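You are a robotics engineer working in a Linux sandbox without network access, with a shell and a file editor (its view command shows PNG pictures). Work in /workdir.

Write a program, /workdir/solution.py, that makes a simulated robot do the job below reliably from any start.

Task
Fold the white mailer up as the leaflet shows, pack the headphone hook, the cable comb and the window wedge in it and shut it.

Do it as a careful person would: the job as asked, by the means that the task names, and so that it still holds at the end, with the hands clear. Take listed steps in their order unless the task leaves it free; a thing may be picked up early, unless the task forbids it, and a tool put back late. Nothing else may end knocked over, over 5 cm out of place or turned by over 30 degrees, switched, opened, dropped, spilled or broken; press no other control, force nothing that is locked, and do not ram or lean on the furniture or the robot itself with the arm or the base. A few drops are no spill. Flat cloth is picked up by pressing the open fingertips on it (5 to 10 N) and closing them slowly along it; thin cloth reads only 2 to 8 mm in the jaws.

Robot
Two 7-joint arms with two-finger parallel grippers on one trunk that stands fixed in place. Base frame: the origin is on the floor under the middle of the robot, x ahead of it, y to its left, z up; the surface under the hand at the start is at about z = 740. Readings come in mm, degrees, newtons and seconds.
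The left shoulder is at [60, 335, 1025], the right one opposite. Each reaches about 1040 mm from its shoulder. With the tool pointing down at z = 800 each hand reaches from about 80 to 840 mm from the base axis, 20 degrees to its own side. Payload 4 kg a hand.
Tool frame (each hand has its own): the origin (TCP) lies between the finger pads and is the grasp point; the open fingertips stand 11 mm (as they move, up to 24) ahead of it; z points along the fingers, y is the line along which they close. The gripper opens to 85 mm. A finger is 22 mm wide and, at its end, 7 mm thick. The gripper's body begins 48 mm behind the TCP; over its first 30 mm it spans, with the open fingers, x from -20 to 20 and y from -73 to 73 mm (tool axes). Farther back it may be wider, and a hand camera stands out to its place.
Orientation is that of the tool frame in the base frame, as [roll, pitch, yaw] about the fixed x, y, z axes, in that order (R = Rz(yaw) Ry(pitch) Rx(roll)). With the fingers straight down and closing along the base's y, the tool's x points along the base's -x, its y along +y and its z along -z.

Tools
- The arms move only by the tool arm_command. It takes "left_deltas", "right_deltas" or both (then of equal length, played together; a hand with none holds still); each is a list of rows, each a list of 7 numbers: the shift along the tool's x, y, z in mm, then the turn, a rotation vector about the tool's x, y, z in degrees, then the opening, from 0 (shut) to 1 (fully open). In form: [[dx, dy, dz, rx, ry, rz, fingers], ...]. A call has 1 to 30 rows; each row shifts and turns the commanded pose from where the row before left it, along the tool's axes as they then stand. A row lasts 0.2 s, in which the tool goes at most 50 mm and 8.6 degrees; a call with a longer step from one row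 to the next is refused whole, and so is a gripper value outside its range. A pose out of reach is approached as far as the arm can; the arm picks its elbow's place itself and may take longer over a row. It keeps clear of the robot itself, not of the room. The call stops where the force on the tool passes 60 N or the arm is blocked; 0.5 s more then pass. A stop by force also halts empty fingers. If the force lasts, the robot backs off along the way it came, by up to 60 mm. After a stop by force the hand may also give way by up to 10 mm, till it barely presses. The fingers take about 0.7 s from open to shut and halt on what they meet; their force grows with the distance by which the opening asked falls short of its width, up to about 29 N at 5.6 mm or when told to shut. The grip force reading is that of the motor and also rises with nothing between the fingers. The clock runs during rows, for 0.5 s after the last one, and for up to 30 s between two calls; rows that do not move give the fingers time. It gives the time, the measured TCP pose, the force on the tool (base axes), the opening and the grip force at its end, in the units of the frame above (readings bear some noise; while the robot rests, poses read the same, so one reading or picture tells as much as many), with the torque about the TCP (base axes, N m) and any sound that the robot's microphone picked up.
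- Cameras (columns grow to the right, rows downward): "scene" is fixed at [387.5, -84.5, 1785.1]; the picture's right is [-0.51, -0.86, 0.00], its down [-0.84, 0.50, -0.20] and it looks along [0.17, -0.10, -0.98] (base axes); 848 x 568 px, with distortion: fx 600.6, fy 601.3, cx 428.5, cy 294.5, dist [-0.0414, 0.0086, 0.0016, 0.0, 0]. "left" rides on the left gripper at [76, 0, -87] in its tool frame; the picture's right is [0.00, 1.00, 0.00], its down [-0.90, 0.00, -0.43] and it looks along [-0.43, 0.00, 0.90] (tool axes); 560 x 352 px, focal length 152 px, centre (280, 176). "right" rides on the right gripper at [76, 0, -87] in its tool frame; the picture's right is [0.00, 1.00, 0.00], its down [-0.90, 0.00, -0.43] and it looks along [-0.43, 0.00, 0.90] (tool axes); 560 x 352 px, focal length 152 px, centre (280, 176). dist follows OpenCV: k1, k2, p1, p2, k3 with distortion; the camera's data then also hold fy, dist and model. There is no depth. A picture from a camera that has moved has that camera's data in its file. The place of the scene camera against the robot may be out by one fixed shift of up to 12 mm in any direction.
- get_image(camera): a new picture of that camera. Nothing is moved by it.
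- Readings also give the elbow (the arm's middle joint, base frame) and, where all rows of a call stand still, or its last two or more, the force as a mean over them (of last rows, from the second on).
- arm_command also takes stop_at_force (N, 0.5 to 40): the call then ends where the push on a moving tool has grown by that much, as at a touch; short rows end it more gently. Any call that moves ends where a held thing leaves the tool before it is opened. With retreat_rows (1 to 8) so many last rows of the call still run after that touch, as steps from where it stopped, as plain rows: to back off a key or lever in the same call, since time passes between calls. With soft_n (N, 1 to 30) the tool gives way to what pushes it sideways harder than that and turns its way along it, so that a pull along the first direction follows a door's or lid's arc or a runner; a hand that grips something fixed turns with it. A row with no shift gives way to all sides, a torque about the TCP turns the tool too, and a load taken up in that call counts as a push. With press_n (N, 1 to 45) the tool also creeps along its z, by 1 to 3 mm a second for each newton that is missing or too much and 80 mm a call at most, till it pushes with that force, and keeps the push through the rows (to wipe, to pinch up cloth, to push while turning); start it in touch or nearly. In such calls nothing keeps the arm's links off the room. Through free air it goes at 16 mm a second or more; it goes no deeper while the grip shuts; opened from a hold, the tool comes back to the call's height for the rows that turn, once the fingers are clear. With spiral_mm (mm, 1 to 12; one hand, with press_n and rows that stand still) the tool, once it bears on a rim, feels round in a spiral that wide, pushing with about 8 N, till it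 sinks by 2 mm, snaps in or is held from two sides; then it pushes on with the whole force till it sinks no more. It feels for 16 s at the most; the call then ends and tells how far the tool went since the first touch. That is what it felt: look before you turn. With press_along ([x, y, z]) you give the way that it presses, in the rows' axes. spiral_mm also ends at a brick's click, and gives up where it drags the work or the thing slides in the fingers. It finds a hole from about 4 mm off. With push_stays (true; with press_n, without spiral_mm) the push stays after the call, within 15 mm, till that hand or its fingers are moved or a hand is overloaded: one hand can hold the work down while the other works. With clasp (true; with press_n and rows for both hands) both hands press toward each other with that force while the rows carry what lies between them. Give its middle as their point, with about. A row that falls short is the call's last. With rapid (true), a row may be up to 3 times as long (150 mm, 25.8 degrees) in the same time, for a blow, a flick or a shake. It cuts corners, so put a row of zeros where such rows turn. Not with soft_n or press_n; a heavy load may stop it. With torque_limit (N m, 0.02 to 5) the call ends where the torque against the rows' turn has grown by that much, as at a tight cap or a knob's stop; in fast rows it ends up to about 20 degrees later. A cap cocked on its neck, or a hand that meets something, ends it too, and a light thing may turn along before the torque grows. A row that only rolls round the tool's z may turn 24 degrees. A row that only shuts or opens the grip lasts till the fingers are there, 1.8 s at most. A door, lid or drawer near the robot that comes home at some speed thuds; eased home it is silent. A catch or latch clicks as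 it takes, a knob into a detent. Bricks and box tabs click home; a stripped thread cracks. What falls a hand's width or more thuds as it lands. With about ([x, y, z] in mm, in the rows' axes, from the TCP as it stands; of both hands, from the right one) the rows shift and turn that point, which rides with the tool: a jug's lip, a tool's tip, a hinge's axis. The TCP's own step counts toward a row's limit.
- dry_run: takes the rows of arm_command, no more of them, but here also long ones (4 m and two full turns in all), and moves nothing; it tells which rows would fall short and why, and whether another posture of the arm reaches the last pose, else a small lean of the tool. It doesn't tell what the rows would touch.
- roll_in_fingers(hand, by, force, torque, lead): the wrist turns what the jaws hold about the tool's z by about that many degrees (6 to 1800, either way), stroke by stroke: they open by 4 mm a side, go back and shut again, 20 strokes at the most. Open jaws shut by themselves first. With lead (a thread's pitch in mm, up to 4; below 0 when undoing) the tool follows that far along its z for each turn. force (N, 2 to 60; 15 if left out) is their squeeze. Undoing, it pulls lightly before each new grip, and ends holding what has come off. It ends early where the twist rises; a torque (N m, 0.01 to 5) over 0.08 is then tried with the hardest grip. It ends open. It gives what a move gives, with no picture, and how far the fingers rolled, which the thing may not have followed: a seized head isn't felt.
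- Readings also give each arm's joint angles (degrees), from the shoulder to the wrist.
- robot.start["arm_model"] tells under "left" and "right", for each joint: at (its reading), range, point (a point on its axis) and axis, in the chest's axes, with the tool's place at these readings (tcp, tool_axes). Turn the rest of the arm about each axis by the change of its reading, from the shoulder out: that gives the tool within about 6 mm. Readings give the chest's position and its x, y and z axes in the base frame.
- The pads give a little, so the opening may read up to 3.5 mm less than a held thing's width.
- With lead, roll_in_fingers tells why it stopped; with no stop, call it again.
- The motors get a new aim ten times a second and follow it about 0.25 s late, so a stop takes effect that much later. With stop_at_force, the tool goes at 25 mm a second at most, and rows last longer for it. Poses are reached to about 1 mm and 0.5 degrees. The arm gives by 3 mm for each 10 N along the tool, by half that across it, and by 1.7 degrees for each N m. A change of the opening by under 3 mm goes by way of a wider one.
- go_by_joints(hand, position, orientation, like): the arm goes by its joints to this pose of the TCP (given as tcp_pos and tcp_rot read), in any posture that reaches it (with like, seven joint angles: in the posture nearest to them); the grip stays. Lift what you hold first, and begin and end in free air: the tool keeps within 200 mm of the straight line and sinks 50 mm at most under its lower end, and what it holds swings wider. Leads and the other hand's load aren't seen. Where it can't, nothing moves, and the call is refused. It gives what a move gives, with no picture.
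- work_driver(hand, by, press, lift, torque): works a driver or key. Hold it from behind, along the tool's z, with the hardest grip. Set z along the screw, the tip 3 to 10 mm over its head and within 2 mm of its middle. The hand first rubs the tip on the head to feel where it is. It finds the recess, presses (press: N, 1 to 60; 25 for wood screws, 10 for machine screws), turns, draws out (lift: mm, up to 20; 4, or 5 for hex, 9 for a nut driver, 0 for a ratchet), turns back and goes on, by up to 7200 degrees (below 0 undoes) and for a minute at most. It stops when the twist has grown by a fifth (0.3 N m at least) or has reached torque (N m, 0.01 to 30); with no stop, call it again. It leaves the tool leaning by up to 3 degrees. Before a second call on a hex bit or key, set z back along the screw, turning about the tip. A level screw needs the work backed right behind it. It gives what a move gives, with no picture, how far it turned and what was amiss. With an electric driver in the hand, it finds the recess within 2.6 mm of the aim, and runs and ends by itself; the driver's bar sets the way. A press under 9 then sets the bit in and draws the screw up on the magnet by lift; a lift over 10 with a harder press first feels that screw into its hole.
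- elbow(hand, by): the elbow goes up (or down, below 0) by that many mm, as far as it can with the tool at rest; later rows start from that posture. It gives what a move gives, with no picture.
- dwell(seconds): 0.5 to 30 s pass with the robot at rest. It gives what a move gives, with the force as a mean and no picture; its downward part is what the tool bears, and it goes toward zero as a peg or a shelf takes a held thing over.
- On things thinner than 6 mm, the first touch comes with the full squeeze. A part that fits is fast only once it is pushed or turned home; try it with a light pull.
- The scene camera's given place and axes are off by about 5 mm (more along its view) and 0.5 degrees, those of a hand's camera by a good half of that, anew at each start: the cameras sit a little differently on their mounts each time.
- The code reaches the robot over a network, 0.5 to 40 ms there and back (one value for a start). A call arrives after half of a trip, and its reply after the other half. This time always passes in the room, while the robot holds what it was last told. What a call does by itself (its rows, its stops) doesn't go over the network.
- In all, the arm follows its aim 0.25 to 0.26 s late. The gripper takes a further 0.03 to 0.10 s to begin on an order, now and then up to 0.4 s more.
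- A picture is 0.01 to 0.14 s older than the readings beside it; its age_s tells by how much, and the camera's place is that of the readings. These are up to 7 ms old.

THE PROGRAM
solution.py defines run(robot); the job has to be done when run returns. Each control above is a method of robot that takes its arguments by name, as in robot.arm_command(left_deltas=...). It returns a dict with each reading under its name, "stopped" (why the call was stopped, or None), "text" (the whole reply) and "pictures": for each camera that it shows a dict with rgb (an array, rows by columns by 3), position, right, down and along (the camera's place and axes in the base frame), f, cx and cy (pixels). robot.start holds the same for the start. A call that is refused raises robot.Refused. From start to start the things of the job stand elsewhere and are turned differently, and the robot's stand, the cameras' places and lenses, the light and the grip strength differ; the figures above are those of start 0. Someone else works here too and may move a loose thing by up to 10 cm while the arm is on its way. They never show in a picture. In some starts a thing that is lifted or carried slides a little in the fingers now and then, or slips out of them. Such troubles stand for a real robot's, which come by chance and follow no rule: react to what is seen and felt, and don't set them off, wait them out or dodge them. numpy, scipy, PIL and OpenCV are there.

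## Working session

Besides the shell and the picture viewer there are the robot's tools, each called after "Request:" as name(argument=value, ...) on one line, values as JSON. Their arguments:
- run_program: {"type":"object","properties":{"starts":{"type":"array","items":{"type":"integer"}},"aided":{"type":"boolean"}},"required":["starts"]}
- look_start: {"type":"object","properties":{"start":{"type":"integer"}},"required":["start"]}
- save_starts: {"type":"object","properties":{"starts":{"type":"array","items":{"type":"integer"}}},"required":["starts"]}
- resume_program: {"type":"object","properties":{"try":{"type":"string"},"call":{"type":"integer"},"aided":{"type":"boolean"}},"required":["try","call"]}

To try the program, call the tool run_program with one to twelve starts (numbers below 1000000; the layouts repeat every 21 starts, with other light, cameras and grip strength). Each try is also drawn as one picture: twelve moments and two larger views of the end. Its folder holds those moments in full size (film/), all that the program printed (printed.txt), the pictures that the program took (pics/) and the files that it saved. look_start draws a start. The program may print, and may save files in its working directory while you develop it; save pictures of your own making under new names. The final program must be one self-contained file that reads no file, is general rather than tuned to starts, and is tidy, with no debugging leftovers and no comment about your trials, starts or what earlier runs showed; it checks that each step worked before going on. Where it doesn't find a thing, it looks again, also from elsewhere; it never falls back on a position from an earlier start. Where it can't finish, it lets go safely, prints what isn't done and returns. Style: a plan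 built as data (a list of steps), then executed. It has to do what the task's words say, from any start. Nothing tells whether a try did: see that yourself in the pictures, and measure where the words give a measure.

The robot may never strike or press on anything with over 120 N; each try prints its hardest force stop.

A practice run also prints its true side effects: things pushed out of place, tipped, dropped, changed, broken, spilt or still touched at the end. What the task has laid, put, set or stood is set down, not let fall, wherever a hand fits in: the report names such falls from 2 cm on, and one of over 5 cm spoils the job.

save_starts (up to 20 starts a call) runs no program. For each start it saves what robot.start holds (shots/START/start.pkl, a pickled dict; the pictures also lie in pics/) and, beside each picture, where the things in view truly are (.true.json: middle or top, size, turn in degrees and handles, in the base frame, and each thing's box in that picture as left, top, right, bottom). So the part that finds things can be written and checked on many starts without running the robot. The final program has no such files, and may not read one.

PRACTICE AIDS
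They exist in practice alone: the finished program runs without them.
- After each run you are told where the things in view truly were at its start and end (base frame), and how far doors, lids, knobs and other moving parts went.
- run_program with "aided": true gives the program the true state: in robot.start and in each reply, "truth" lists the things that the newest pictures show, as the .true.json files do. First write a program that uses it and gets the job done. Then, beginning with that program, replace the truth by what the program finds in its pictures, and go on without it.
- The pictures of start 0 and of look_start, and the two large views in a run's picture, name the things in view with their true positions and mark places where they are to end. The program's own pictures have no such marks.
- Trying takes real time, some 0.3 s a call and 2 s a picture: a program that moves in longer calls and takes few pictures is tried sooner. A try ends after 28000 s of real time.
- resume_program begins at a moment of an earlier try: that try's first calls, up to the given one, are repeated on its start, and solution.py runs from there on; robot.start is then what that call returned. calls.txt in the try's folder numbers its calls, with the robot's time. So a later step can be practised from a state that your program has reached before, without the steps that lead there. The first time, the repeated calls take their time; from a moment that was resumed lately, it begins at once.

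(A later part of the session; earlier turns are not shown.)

```bash
cd /workdir && ls && cat mk.sh && wc -l src/*.py
```

```text
__pycache__
geo0.py
last.sh
lg.sh
lib1.py
main.py
mk.sh
old
pics
res.py
runs
shots
solution.py
src
st.sh
start0
steps1.py
tmp
#!/bin/bash
# mk.sh [final | extra.py]
cd /workdir/src; ALL="geo.py see.py things.py arms.py bench.py fold.py pack.py shut.py main.py"
if [ "$1" = final ]; then cat $ALL | grep -v 'b\.peek(' > ../solution.py; else cat $ALL dev.py $1 > ../solution.py; fi; python3 -m py_compile ../solution.py
   150 src/arms.py
    94 src/bench.py
    50 src/coll.py
    87 src/dev.py
   108 src/fake.py
    31 src/fake2.py
   510 src/fold.py
   113 src/geo.py
    33 src/kin.py
    70 src/main.py
   222 src/pack.py
   275 src/see.py
   104 src/shut.py
    25 src/t1.py
    21 src/t2.py
    36 src/t3.py
    25 src/t4.py
    13 src/t5.py
     9 src/t6.py
    13 src/t7.py
    11 src/t8.py
    89 src/things.py
    16 src/ts.py
  2105 total
```

View /workdir/tmp/ends.png

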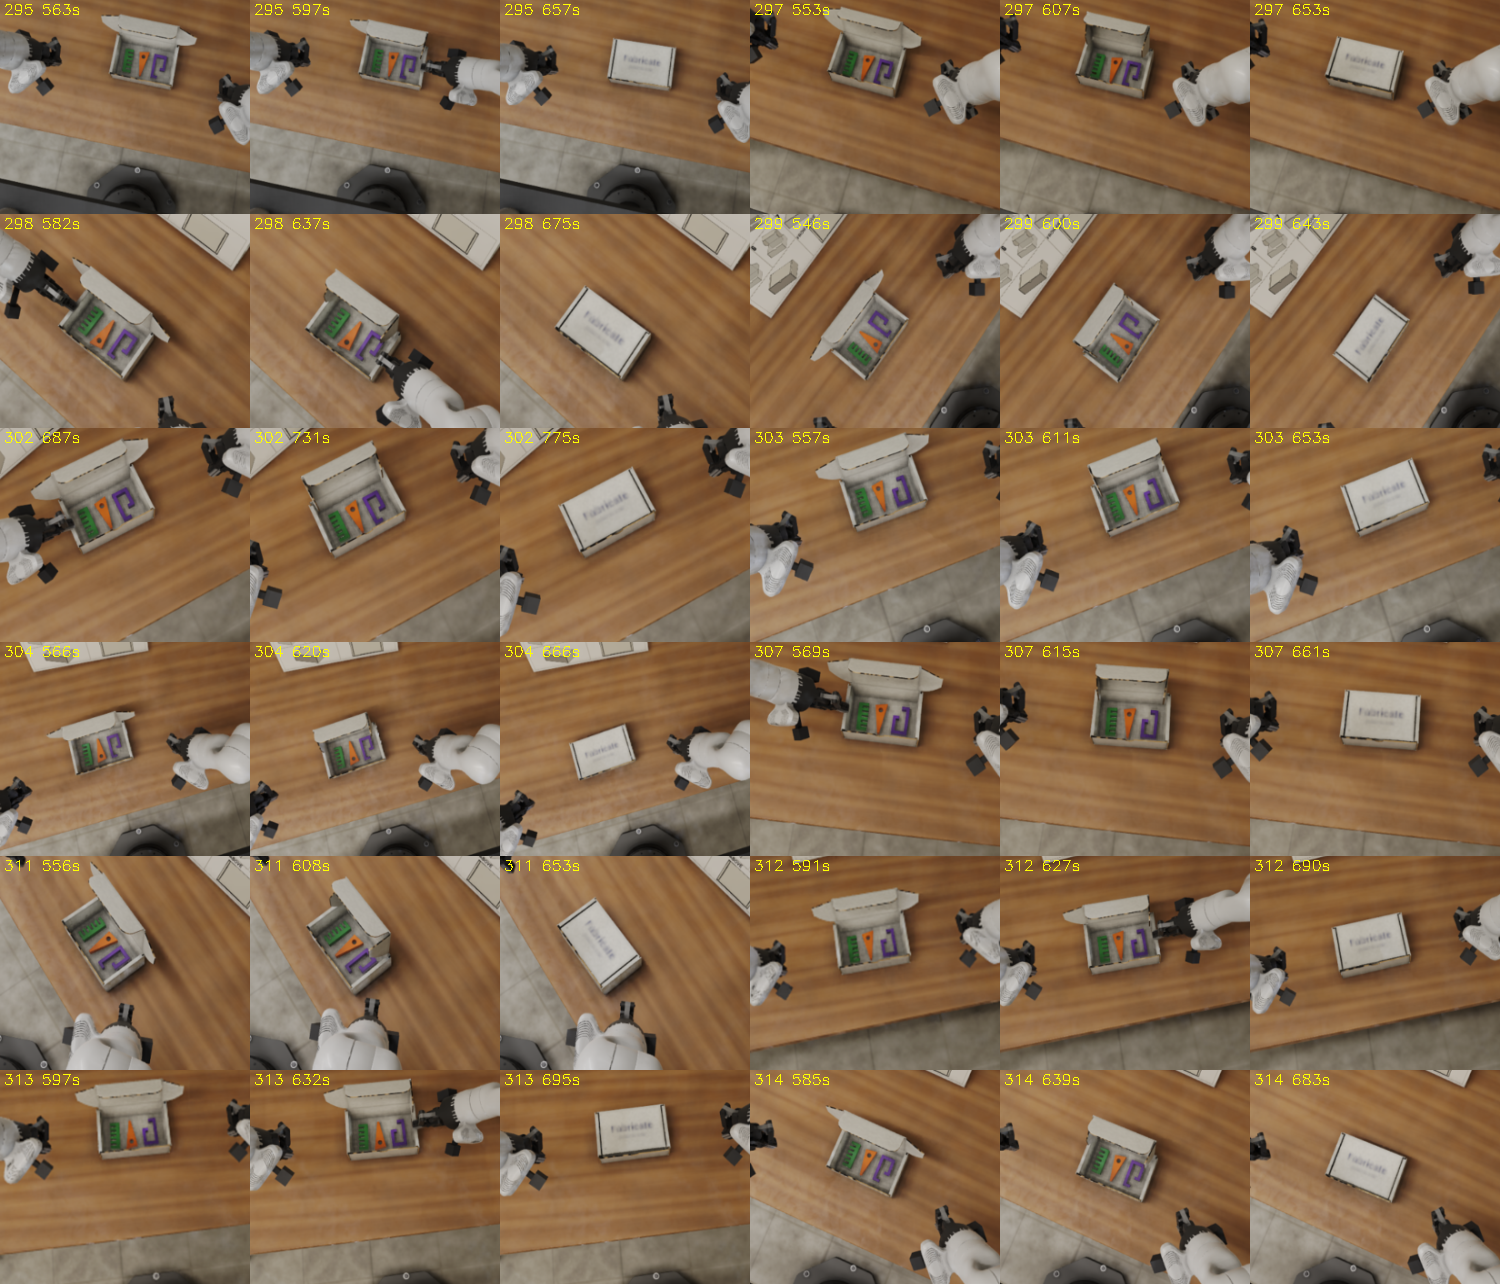

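```bash
cd /workdir && ./mk.sh final && wc solution.py && sed -n 1,480p solution.py
```

```text
 1612 10786 79185 solution.py
"""Fold the mailer, pack three things in it and shut it. The steps are listed in PLAN, near the end."""
import re

import numpy as np
import cv2
from scipy.ndimage import map_coordinates
from scipy.spatial.transform import Rotation as Rot

# ---------------------------------------------------------------- geometry
# The mailer's own frame: u to its right, v toward the lid, z up from the table.
U, V, Z = np.eye(3)
CARD = 3.0


def vec(*a):
    return np.array(a, float)


def sin(a):
    return np.sin(np.radians(a))


def cos(a):
    return np.cos(np.radians(a))


def unit(v):
    return np.asarray(v, float) / np.linalg.norm(v)


def rot(axis, degrees):
    return cv2.Rodrigues(unit(axis) * np.radians(degrees))[0]


def span(a, b, step):
    return np.linspace(a, b, max(2, int(np.ceil(abs(b - a) / step)) + 1))


def down(camera, lean_u=0.0, lean_v=0.0):
    """Tool axes: fingers down, camera toward `camera`, wrist leaning by so many degrees along u and v."""
    x = unit(camera)
    axes = np.stack([x, np.cross(-Z, x), -Z], 1)
    return rot(-U, lean_v) @ rot(V, lean_u) @ axes


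def both_halves(half):
    return half + [(-u, v) for u, v in half[::-1]]


def panel_table():
    """name: (parent, flat direction away from the crease, distance of the crease, flat outline)."""
    table = {
        'floor': (None, V, 0, both_halves([(93.2, -56.4), (93.2, 56.4)])),
        'front': ('floor', -V, 56.4, both_halves([(2, -109.6), (7, -112.4), (10, -119.4), (90, -119.4), (90, -56.4)])),
        'back': ('floor', V, 56.4, both_halves([(90, 56.4), (90, 119.4)])),
        'lid': ('back', V, 119.4, both_halves([(82, 119.4), (82, 228.7)])),
        'tuck': ('lid', V, 228.7, both_halves([(77.5, 228.7), (77.5, 263), (74.5, 274.5), (66, 283), (54.5, 286)])),
    }
    ear = [(90, 59), (138, 59), (142, 63), (142, 102), (118, 116.4), (90, 118.4)]
    wing = [(82, 122.5), (93, 125), (103, 130.5), (113, 138.5), (123, 150.5), (136, 169.5), (136, 203.5), (82, 222.5)]
    for side, s in (('R', 1), ('L', -1)):
        for name, parent, crease, outline in (
                ('front ear', 'front', 90, [(u, -v) for u, v in ear]),
                ('back ear', 'back', 90, ear),
                ('outer', 'floor', 93.2, [(93.2, -58), (156.2, -58), (156.2, 58), (93.2, 58)]),
                ('top', 'outer ' + side, 156.2, [(156.2, -54), (163.1, -54), (163.1, 54), (156.2, 54)]),
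                ('inner', 'top ' + side, 163.1, [(163.1, -54), (224.5, -51), (224.5, 51), (163.1, 54)]),
                ('wing', 'lid', 82, wing)):
            table[f'{name} {side}'] = (parent, s * U, crease, [(s * u, v) for u, v in outline])
    return {k: (p, out, d, np.array(o, float)) for k, (p, out, d, o) in table.items()}


PANELS = panel_table()


def placements(angles):
    """For each panel the rotation and shift that carry its flat points to where the angles put them."""
    placed = {'floor': (np.eye(3), np.zeros(3))}
    for name, (parent, out, crease, _) in PANELS.items():
        if parent:
            turn, pivot = rot((out[1], -out[0], 0), angles.get(name, 0.0)), out * crease + Z * CARD / 2
            R, t = placed[parent]
            placed[name] = (R @ turn, R @ (pivot - turn @ pivot) + t)
    return placed


def spot(angles, panel, u, v, z=0.0):
    """Where the point (u, v, z) of the flat blank is; z = 0 is the face that ends up outside."""
    R, t = placements(angles)[panel]
    return R @ vec(u, v, z) + t


def tip_ahead(gap):
    """How far the fingertips stand ahead of the TCP at this opening (mm)."""
    return np.sqrt(57.5 ** 2 - (gap / 2 - 5.7) ** 2) - 33.0


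def finger_points(gap):
    """Points on the fingers' outline, in tool axes, from the middle between the fingertips."""
    depth = np.arange(0, 57, 2.0)
    thick = np.interp(depth, [0, 2, 4, 19, 20, 47, 56], [3.5, 6, 6.5, 6.5, 14, 31, 36])
    wide = np.where(depth < 40, 11, 19.5)
    return np.array([(a * w, b * (gap / 2 + c * t), -d) for d, t, w in zip(depth, thick, wide)
                     for a in (-1, -0.5, 0, 0.5, 1) for b in (-1, 1) for c in (0, 0.5, 1)])


def against(angles, panel, u, v, axes):
    """Where the shut fingertips are when they bear on the panel's outer face near its flat point (u, v)."""
    R, t = placements(angles)[panel]
    points = finger_points(0) @ axes.T @ R + vec(u, v, 0)
    outline = PANELS[panel][3].astype(np.float32)
    over = [p[2] for p in points if cv2.pointPolygonTest(outline, (p[0], p[1]), False) >= 0]
    return R @ vec(u, v, -max(over)) + t


# ---------------------------------------------------------------- seeing the mailer
CAMERAS = ('left', 'right', 'scene')
SHOULDERS = {'left': vec(60, 335, 1025), 'right': vec(60, -335, 1025)}
CREASES = list(PANELS)[1:]
WORTH = vec(1, -0.25, -1.5)
SLOTS = [np.array([(u - 2, v - 12), (u - 2, v + 12), (u + 2, v + 12), (u + 2, v - 12)]) for u in (-86.4, 86.4) for v in (-30, 30)]


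def pixel(image, at):
    """The image's values at these (column, row); 0 outside it."""
    x, y = np.moveaxis(np.rint(np.clip(at, -1, 2000)).astype(int), -1, 0)
    inside = (x >= 0) & (y >= 0) & (x < image.shape[1]) & (y < image.shape[0])
    return np.where(inside, image[y * inside, x * inside], 0)


def along_outline(outline, spacing):
    """Points along a polygon, each with its outward normal."""
    sense = np.sign(cv2.contourArea(outline.astype(np.float32), True))
    for a, b in zip(outline, np.roll(outline, -1, 0)):
        count, way = max(1, round(np.linalg.norm(b - a) / spacing)), unit(b - a)
        for share in (np.arange(count) + 0.5) / count:
            yield *(a + share * (b - a)), sense * way[1], -sense * way[0]


class Blank:
    """The flat blank as a map of its panels, with points on their rims and on their faces."""

    def __init__(self):
        self.map = np.zeros((1200, 1200), np.uint8)
        rim = [(0, u, v, -a, -b) for slot in SLOTS for u, v, a, b in along_outline(slot, 3)]
        in_slots = len(rim)
        for index, (*_, outline) in enumerate(PANELS.values()):
            cv2.fillPoly(self.map, [np.rint(outline * 2 + 600).astype(np.int32)], index + 1)
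            rim += [(index, *point) for point in along_outline(outline, 5)]
        rim = np.array(rim)
        slot = np.arange(len(rim)) < in_slots
        self.panel, self.rim, self.out = rim[:, 0].astype(int), rim[:, 1:3], rim[:, 3:]
        self.cut = (self.panel_at(self.rim + 0.9 * self.out) < 0) | slot
        grid = np.mgrid[-224:225:14.0, -112:286:14.0].reshape(2, -1).T
        self.face = grid[np.min([self.panel_at(grid + way) for way in ((3, 3), (3, -3), (-3, 3), (-3, -3))], 0) >= 0]
        self.face_panel = self.panel_at(self.face)

    def panel_at(self, points):
        return pixel(self.map, points * 2 + 600).astype(int) - 1


BLANK = Blank()


class View:
    """One picture: its camera, where it shows card (+1) or something coloured (-1), and the card's edges."""

    def __init__(self, name, reply, mount):
        self.name, self.picture = name, reply['pictures'][name]
        self.place(mount)
        self.rgb = self.picture['rgb']
        hsv = cv2.cvtColor(cv2.GaussianBlur(self.rgb, (0, 0), 0.6), cv2.COLOR_RGB2HSV)
        black = cv2.morphologyEx(np.uint8(hsv[..., 2] < 52), cv2.MORPH_OPEN, np.ones((7, 7), np.uint8))
        robot = cv2.dilate(black, np.ones((7, 7), np.uint8))
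        for hand in SHOULDERS.keys() - {name}:
            self.paint_arm(robot, hand, reply)
        self.free = robot == 0
        pale, coloured = (hsv[..., 1] < 62) & (hsv[..., 2] > 60), (hsv[..., 1] > 90) & (hsv[..., 2] > 45)
        self.card = (pale.astype(np.int8) - coloured) * self.free
        self.edges, self.normals, self.edge_map = self.find_edges(pale)

    def place(self, mount):
        """`mount` is the shift and the turn, in its own axes, by which the camera sits off its given place."""
        axes = np.array([self.picture[key] for key in ('right', 'down', 'along')], float).T
        self.position = vec(*self.picture['position']) + axes @ mount[:3]
        self.axes = axes @ cv2.Rodrigues(np.radians(mount[3:]))[0]

    def project(self, points):
        p = (points - self.position) @ self.axes
        depth = np.maximum(p[..., 2], 1e-3)
        x, y = p[..., 0] / depth, p[..., 1] / depth
        if 'dist' in self.picture:
            k1, k2, p1, p2, k3 = self.picture['dist']
            r2 = np.minimum(x * x + y * y, 2)
            k = 1 + r2 * (k1 + r2 * (k2 + r2 * k3))
            x, y = x * k + 2 * p1 * x * y + p2 * (r2 + 2 * x * x), y * k + p1 * (r2 + 2 * y * y) + 2 * p2 * x * y
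        f = self.picture['f']
        return np.stack([self.picture['cx'] - 0.5 + f * x, self.picture['cy'] - 0.5 + self.picture.get('fy', f) * y], -1)

    def scale(self, points):
        """Pixels per mm at these points."""
        return self.picture['f'] / np.maximum((points - self.position) @ self.axes[:, 2], 1)

    def paint_arm(self, mask, hand, reply):
        tcp, elbow = vec(*reply[hand + '_tcp_pos']), vec(*reply[hand + '_elbow'])
        x, _, z = Rot.from_euler('xyz', reply[hand + '_tcp_rot'], degrees=True).as_matrix().T
        joints = [(*SHOULDERS[hand], 60), (*elbow, 58), (*tcp - 310 * z, 52), (*tcp - 150 * z, 64),
                  (*tcp - 100 * z + 76 * x, 26), (*tcp - 80 * z, 44)]
        for *ball, radius in np.vstack([np.linspace(a, b, 14) for a, b in zip(joints, joints[1:])]):
            if (ball - self.position) @ self.axes[:, 2] > 60:
                cv2.circle(mask, np.rint(self.project(ball)).astype(int), int(radius * self.scale(ball)), 1, -1)

    def find_edges(self, pale):
        """Where something pale ends against something darker or browner, which way it faces there, and a map of these."""
        white = cv2.GaussianBlur(np.float32(self.rgb @ vec(-0.7, 0, 1.5)), (0, 0), 0.8)
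        dx, dy = cv2.Sobel(white, -1, 1, 0), cv2.Sobel(white, -1, 0, 1)
        steep = np.hypot(dx, dy)
        y, x = np.nonzero(cv2.Canny(np.int16(dx), np.int16(dy), 28, 44, L2gradient=True) * self.free)
        at, out = np.stack([x, y], 1), -np.stack([dx[y, x], dy[y, x]], 1) / steep[y, x, None]
        a, b, c = (map_coordinates(steep, (at + step * out).T[::-1], order=1, mode='nearest') for step in (-1, 0, 1))
        at = at + out * np.clip((a - c) / np.minimum(2 * (a - 2 * b + c), -1e-3), -0.7, 0.7)[:, None]
        keep = (pixel(pale, at - 2 * out) | pixel(pale, at - 3.5 * out)) > 0
        numbers = np.zeros(pale.shape, int)
        for shift in (1, 0):
            numbers[y[keep], np.maximum(x[keep] - shift, 0)] = np.nonzero(keep)[0]
        out[0] = 0
        return at, out, numbers


def panel_frames(state, height):
    """Axes and origins of all panels in the base frame. A state is x, y, heading and the angles of the creases."""
    R, t = map(np.array, zip(*placements(dict(zip(CREASES, state[3:]))).values()))
    turn = rot(Z, state[2])
    return turn @ R, t @ turn.T + vec(*state[:2], height)


def placed(frames, panel, flat):
    return np.einsum('nij,nj->ni', frames[0][panel], flat) + frames[1][panel]


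def first_card(frames, eye, points):
    """How far before each point (mm; below 0 behind it) the line of sight first meets card."""
    eyes, rays = np.einsum('pi,pij->pj', eye - frames[1], frames[0]), (points - eye) @ frames[0]
    share = (CARD / 2 - eyes[:, 2:]) / (rays[..., 2] + 1e-9)
    hit = BLANK.panel_at(eyes[:, None, :2] + share[..., None] * rays[..., :2]) == np.arange(len(eyes))[:, None]
    return (1 - np.where(hit & (share > 0), share, 99).min(0)) * np.linalg.norm(points - eye, axis=1)


def rim_in_sight(view, frames, panels=None):
    """The rim points that should show as edges: their panel, flat place, pixel, facing and pixels per mm."""
    which = np.isin(BLANK.panel, panels) if panels else np.ones(len(BLANK.panel), bool)
    panel, rim, out = BLANK.panel[which], BLANK.rim[which], BLANK.out[which]
    eye = np.einsum('pi,pij->pj', view.position - frames[1], frames[0])[panel]
    flat, out = np.c_[rim, np.where(eye[:, 2] > CARD / 2, CARD, 0)], np.c_[out, 0 * panel]
    points, sight = placed(frames, panel, flat), eye - flat
    at, sight = view.project(points), sight / np.linalg.norm(sight, axis=1)[:, None]
    keep = pixel(view.free, at) > 0
    cut, panel, flat, out, points, sight, at = (a[keep] for a in (BLANK.cut[which], panel, flat, out, points, sight, at))
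    inner, along = placed(frames, panel, flat - 1.5 * out), placed(frames, panel, flat + out[:, [1, 0, 2]] * (1, -1, 0))
    way, inward = view.project(along) - at, view.project(inner) - at
    facing = way[:, ::-1] * (1, -1) / (np.linalg.norm(way, axis=1)[:, None] + 1e-9)
    facing *= -np.sign(np.sum(facing * inward, 1))[:, None]
    scale = view.scale(points)
    beyond = points + np.c_[facing, 0 * scale] @ view.axes.T * (2.5 + 1 / scale)[:, None]
    cut_shows = cut & ((np.sum(sight * out, 1) * CARD * scale > 0.6) | (panel == 0))
    keep = (first_card(frames, view.position, inner) < 2) & (cut_shows | (first_card(frames, view.position, beyond) < -3000))
    return panel[keep], flat[keep], at[keep], facing[keep], scale[keep]


def match_edges(view, at, facing, reach):
    """For each rim point how well the nearest like edge across it fits within `reach` pixels (0 to 1), and that edge."""
    steps = np.linspace(-1, 1, 2 * int(min(reach.max(initial=1), 20) / 0.7) + 3) * np.minimum(reach, 20)[:, None]
    index = pixel(view.edge_map, at[:, None] + steps[..., None] * facing[:, None])
    miss = np.einsum('nki,ni->nk', view.edges[index] - at[:, None], facing) / reach[:, None]
    fit = np.clip(1 - miss ** 2, 0, 1) ** 2 * (np.einsum('nki,ni->nk', view.normals[index], facing) > 0.88)
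    best = np.arange(len(at)), fit.argmax(1)
    return fit[best], view.edges[index[best]]


def evidence(views, frames, slack, panels=None):
    """Rim points that are found and that are missed within `slack` mm, and face points that lie on something coloured.
    A face that is seen edge-on counts for little."""
    which = np.isin(BLANK.face_panel, panels) if panels else slice(None)
    face = placed(frames, BLANK.face_panel[which], np.c_[BLANK.face, np.full(len(BLANK.face), CARD / 2)][which])
    total = np.zeros(3)
    for view in views:
        _, _, at, facing, scale = rim_in_sight(view, frames, panels)
        fit, edge = match_edges(view, at, facing, 1 + slack * scale)
        cells = np.floor(edge / np.clip(5 * view.scale(frames[1][0]), 3, 8)) @ (1, 1000)
        best_first = np.argsort(-fit)
        once = best_first[np.unique(cells[best_first], return_index=True)[1]]
        sight = face - view.position
        frontal = np.sum(sight * frames[0][BLANK.face_panel[which], :, 2], 1) ** 2 / np.sum(sight ** 2, 1)
        astray = np.minimum(3 * frontal, 1) @ (pixel(view.card, view.project(face)) < 0)
        total += (fit * np.sqrt(scale))[once].sum(), (1 - fit) @ np.sqrt(scale), astray
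    return total


def branch(name):
    """The indices of a panel and of all that hang on it."""
    return [list(PANELS).index(name), *(i for child, (parent, *_) in PANELS.items() if parent == name for i in branch(child))]


class Eyes:
    """Fits the jointed model of the mailer to pictures, and learns how the cameras sit."""

    def __init__(self, height):
        self.height, self.mounts = height, {name: np.zeros(6) for name in CAMERAS}

    def refine(self, views, state, spread, slacks, calibrate=False):
        """Least squares on the edges, held back by the state given and its spread."""
        prior, size = np.array(state, float), len(state)
        if calibrate:
            prior = np.r_[prior, np.zeros(18)]
            spread = np.r_[spread, np.tile([3, 3, 3, 0.4, 0.4, 0.4], 2), 10, 10, 10, 0.6, 0.6, 0.6]
        x = np.r_[state, *self.mounts.values()][:len(prior)]

        def misses(x, matches):
            frames = panel_frames(x[:size], self.height)
            if calibrate:
                self.mounts = dict(zip(CAMERAS, x[size:].reshape(3, 6)))
                for view in views:
                    view.place(self.mounts[view.name])
            return np.concatenate([weight * np.sum((view.project(placed(frames, panel, flat)) - edge) * facing, 1)
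                                   for view, panel, flat, edge, facing, weight in matches] + [(x - prior) / spread])

        for slack in slacks:
            frames, matches = panel_frames(x[:size], self.height), []
            for view in views:
                panel, flat, at, facing, scale = rim_in_sight(view, frames)
                fit, edge = match_edges(view, at, facing, 1 + slack * scale)
                weight = np.sqrt(fit) / (1.0 + (1.0 + slack / 2) * scale)
                matches.append((view, *(a[fit > 0] for a in (panel, flat, edge, facing, weight))))
            now = misses(x, matches)
            slope = np.array([misses(x + 0.05 * way, matches) - now for way in np.eye(len(x))]).T / 0.05
            x = x - np.linalg.lstsq(slope, now, rcond=None)[0]
            misses(x, [])
        return x[:size]

    def try_angles(self, views, state, name, limits):
        """The state with the angle at which this panel, with what hangs on it, best explains the pictures."""
        index, panels = 3 + CREASES.index(name), branch(name)
        step = {'back': 2, 'lid': 3}.get(name, 6)
        states = [np.r_[state[:index], angle, state[index + 1:]] for angle in span(*limits, step)]
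        return max(states, key=lambda s: evidence(views, panel_frames(s, self.height), 6, panels) @ WORTH)

    def try_places(self, views, state, reach, step, turn):
        """The state at the place and heading, of those near it, where the mailer best covers what is pale."""
        frames = panel_frames(np.r_[0, 0, 0, state[3:]], 0)
        face = placed(frames, BLANK.face_panel, np.c_[BLANK.face, 0 * BLANK.face_panel])[::4]
        ring = placed(frames, BLANK.panel, np.c_[BLANK.rim + 12 * BLANK.out, 0 * BLANK.panel])[::4]
        shifts = np.array([(x, y, 0) for x in span(-reach, reach, step) for y in span(-reach, reach, step)]) + vec(*state[:2], self.height)
        headings = state[2] + span(-turn, turn, step / 3)
        scores = np.zeros((len(headings), len(shifts)))
        for view in views:
            eye = rot(Z, -state[2]) @ (view.position - vec(*state[:2], self.height))
            points = np.vstack([face, ring[first_card(frames, eye, ring) < -3000]])
            for score, heading in zip(scores, headings):
                card = pixel(view.card, view.project(points @ rot(Z, heading).T + shifts[:, None]))
                on, round_it = card[:, :len(face)], card[:, len(face):]
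                score += np.sum(on - 2 * (on < 0), 1) - np.sum(round_it, 1)
        heading, shift = np.unravel_index(scores.argmax(), scores.shape)
        return np.r_[shifts[shift, :2], headings[heading], state[3:]]

    def quality(self, views, state):
        found, missed, astray = evidence(views, panel_frames(state, self.height), 2.5)
        return found / (found + missed + 2 * astray + 10)

    def follow(self, views, expected, limits):
        """The state near the expected one that the pictures show. `limits` has the range of each crease that has moved."""
        spread = np.r_[10, 10, 3, [6 if name in limits else 1.5 for name in CREASES]]

        def worth(state):
            return evidence(views, panel_frames(state, self.height), 3) @ WORTH - abs(state - expected)[3:].sum() / 5

        def fitted(state):
            state = self.refine(views, state, spread, (12, 9, 6, 4, 3, 2))
            for name in sorted(limits, key=CREASES.index):
                other = self.try_angles(views, state, name, limits[name])
                if abs(other - state).max() > 4:
                    state = max(state, self.refine(views, other, spread, (8, 5, 3, 2)), key=worth)
            return state

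        state = fitted(expected)
        for reach, step, turn in ((15, 5, 8), (120, 12, 36)):
            if self.quality(views, state) < 0.5:
                state = max(state, fitted(self.try_places(views, expected, reach, step, turn)), key=worth)
        return state


# ---------------------------------------------------------------- seeing the things to pack
THICK = 16.0
# name: its outline round its middle as it lies flat
OUTLINES = {
    'headphone hook': [(-35, 20), (35, 20), (35, -20), (-10, -20), (-10, -4), (-3, -4), (-3, -12), (27, -12),
                       (27, 12), (-27, 12), (-27, 0), (-35, 0)],
    'cable comb': [(34, -13), (-34, -13)] + [(12.2 * tooth - 30.5 + x, y) for tooth in range(6)
                                             for x, y in ((-3.5, -3), (-3.5, 13), (3.5, 13), (3.5, -3))],
    'window wedge': [(-37.3, 15.9), (36.4, 2.2), (37.3, -2.7), (-31.5, -15.5)],
}


def likeness(view, name):
    """For each pixel how far it has the thing's colour, from -1 to 1. Robot and card may hide it and count less."""
    red, green, blue = np.moveaxis(cv2.GaussianBlur(np.float32(view.rgb), (0, 0), 0.6) + 10, -1, 0)
    if 'hook' in name:
        margin = np.minimum(blue / green - 1.2, red / green - 1.05) / 0.15
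    elif 'comb' in name:
        margin = np.minimum(green / red - 1.12, green / blue - 1.15) / 0.1
    else:
        orange = (red - green) / red ** 0.3
        wood = np.median(orange[(view.card < 0) & (green > blue) & (red > green)])
        margin = np.minimum(orange / wood - 1.42, green / blue - 1.2) / 0.15
    return np.float32(np.clip(margin, np.where(view.card > 0, -0.4, -1.0 * view.free), 1))


def blobs(view, colour, height):
    """Size and place on the table of each patch of this colour that could be a thing."""
    _, _, stats, middles = cv2.connectedComponentsWithStats(np.uint8(colour > 0.5))
    for (column, row), area in zip(middles[1:], stats[1:, cv2.CC_STAT_AREA]):
        ray = view.axes @ vec(column - view.picture['cx'], row - view.picture['cy'], view.picture['f'])
        if ray[2] < -0.25 * np.linalg.norm(ray):
            point = view.position + ray * (height + THICK / 2 - view.position[2]) / ray[2]
            if area > 20 and 200 < area / view.scale(point) ** 2 < 6000:
                yield area, point


def corners(name, middle, axes):
    return np.array([[(x, y, z) for x, y in OUTLINES[name]] for z in (-THICK / 2, THICK / 2)]) @ axes.T + middle


def fit_thing(views, colours, name, point):
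    """How well the thing's outline can be laid over its colour near this point of the table, its middle and its axes."""
    height, corner = point[2], point[:2] - 90
    grid = np.dstack([*np.meshgrid(np.arange(180), np.arange(180)), np.zeros((180, 180))]) + vec(*corner, height)
    maps = [(view, cv2.remap(colour, np.float32(view.project(grid)), None, cv2.INTER_LINEAR))
            for view, colour in zip(views, colours) if view.scale(point) < 5]
    maps = [(view, image, image[image > 0].sum()) for view, image in maps if (image > 0).sum() > 300]

    def pose(x, y, heading, roll):
        axes = rot(Z, heading) @ rot(U, roll)
        return vec(x, y, height - corners(name, 0, axes)[..., 2].min()), axes

    def overlap(guess):
        points, total = corners(name, *pose(*guess)), vec(0, 1)
        for view, image, whole in maps:
            eye, shape = view.position, np.zeros(image.shape, np.uint8)
            ends = eye[:2] + (points[..., :2] - eye[:2]) * (eye[2] - height) / (eye[2] - points[..., 2:])
            ends = np.rint((ends - corner) * 8).astype(np.int32)
            for face in [*ends, *np.stack([*ends, *np.roll(ends, 1, 1)[::-1]], 1)]:
                cv2.fillPoly(shape, [face], 1, shift=3)
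            total += vec(image[shape > 0].sum(), whole) * view.scale(point) ** 2
        return total[0] / total[1] - 0.05 * abs(sin(guess[3]))

    def climb(guess, step):
        moves = [(*(sign * step * way * (1, 1, 2.5)), 0) for way in np.eye(3) for sign in (1, -1)]
        for _ in range(6):
            guess, last = max([guess, *(guess + moves)], key=overlap), guess
            if guess is last:
                break
        return guess

    guesses = [vec(*point[:2], heading, roll) for heading in range(0, 360, 20) for roll in (0, 180, 90)]
    for step, kept in ((5, 14), (2.5, 5), (1.2, 2), (0.6, 1)):
        guesses = sorted((climb(guess, step) for guess in guesses), key=overlap)[-kept:]
    return overlap(guesses[0]), *pose(*guesses[0])


def find_thing(views, name, near):
    """The middle and axes of a thing that lies on the table within an arm's sweep of this point, or None."""
    colours, places = [likeness(view, name) for view in views], []
    found = [blob for view, colour in zip(views, colours) for blob in blobs(view, colour, near[2])]
    for _, point in sorted(found, key=lambda blob: -blob[0]):
        if np.linalg.norm(point - near) < 620 and all(np.linalg.norm(point - other) > 45 for other in places):
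            places.append(vec(*point[:2], near[2]))
    fit = max((fit_thing(views, colours, name, point) for point in places[:3]), key=lambda fit: fit[0], default=[0])
    return fit[1:] if fit[0] > 0.5 else None


# ---------------------------------------------------------------- moving the hands
```

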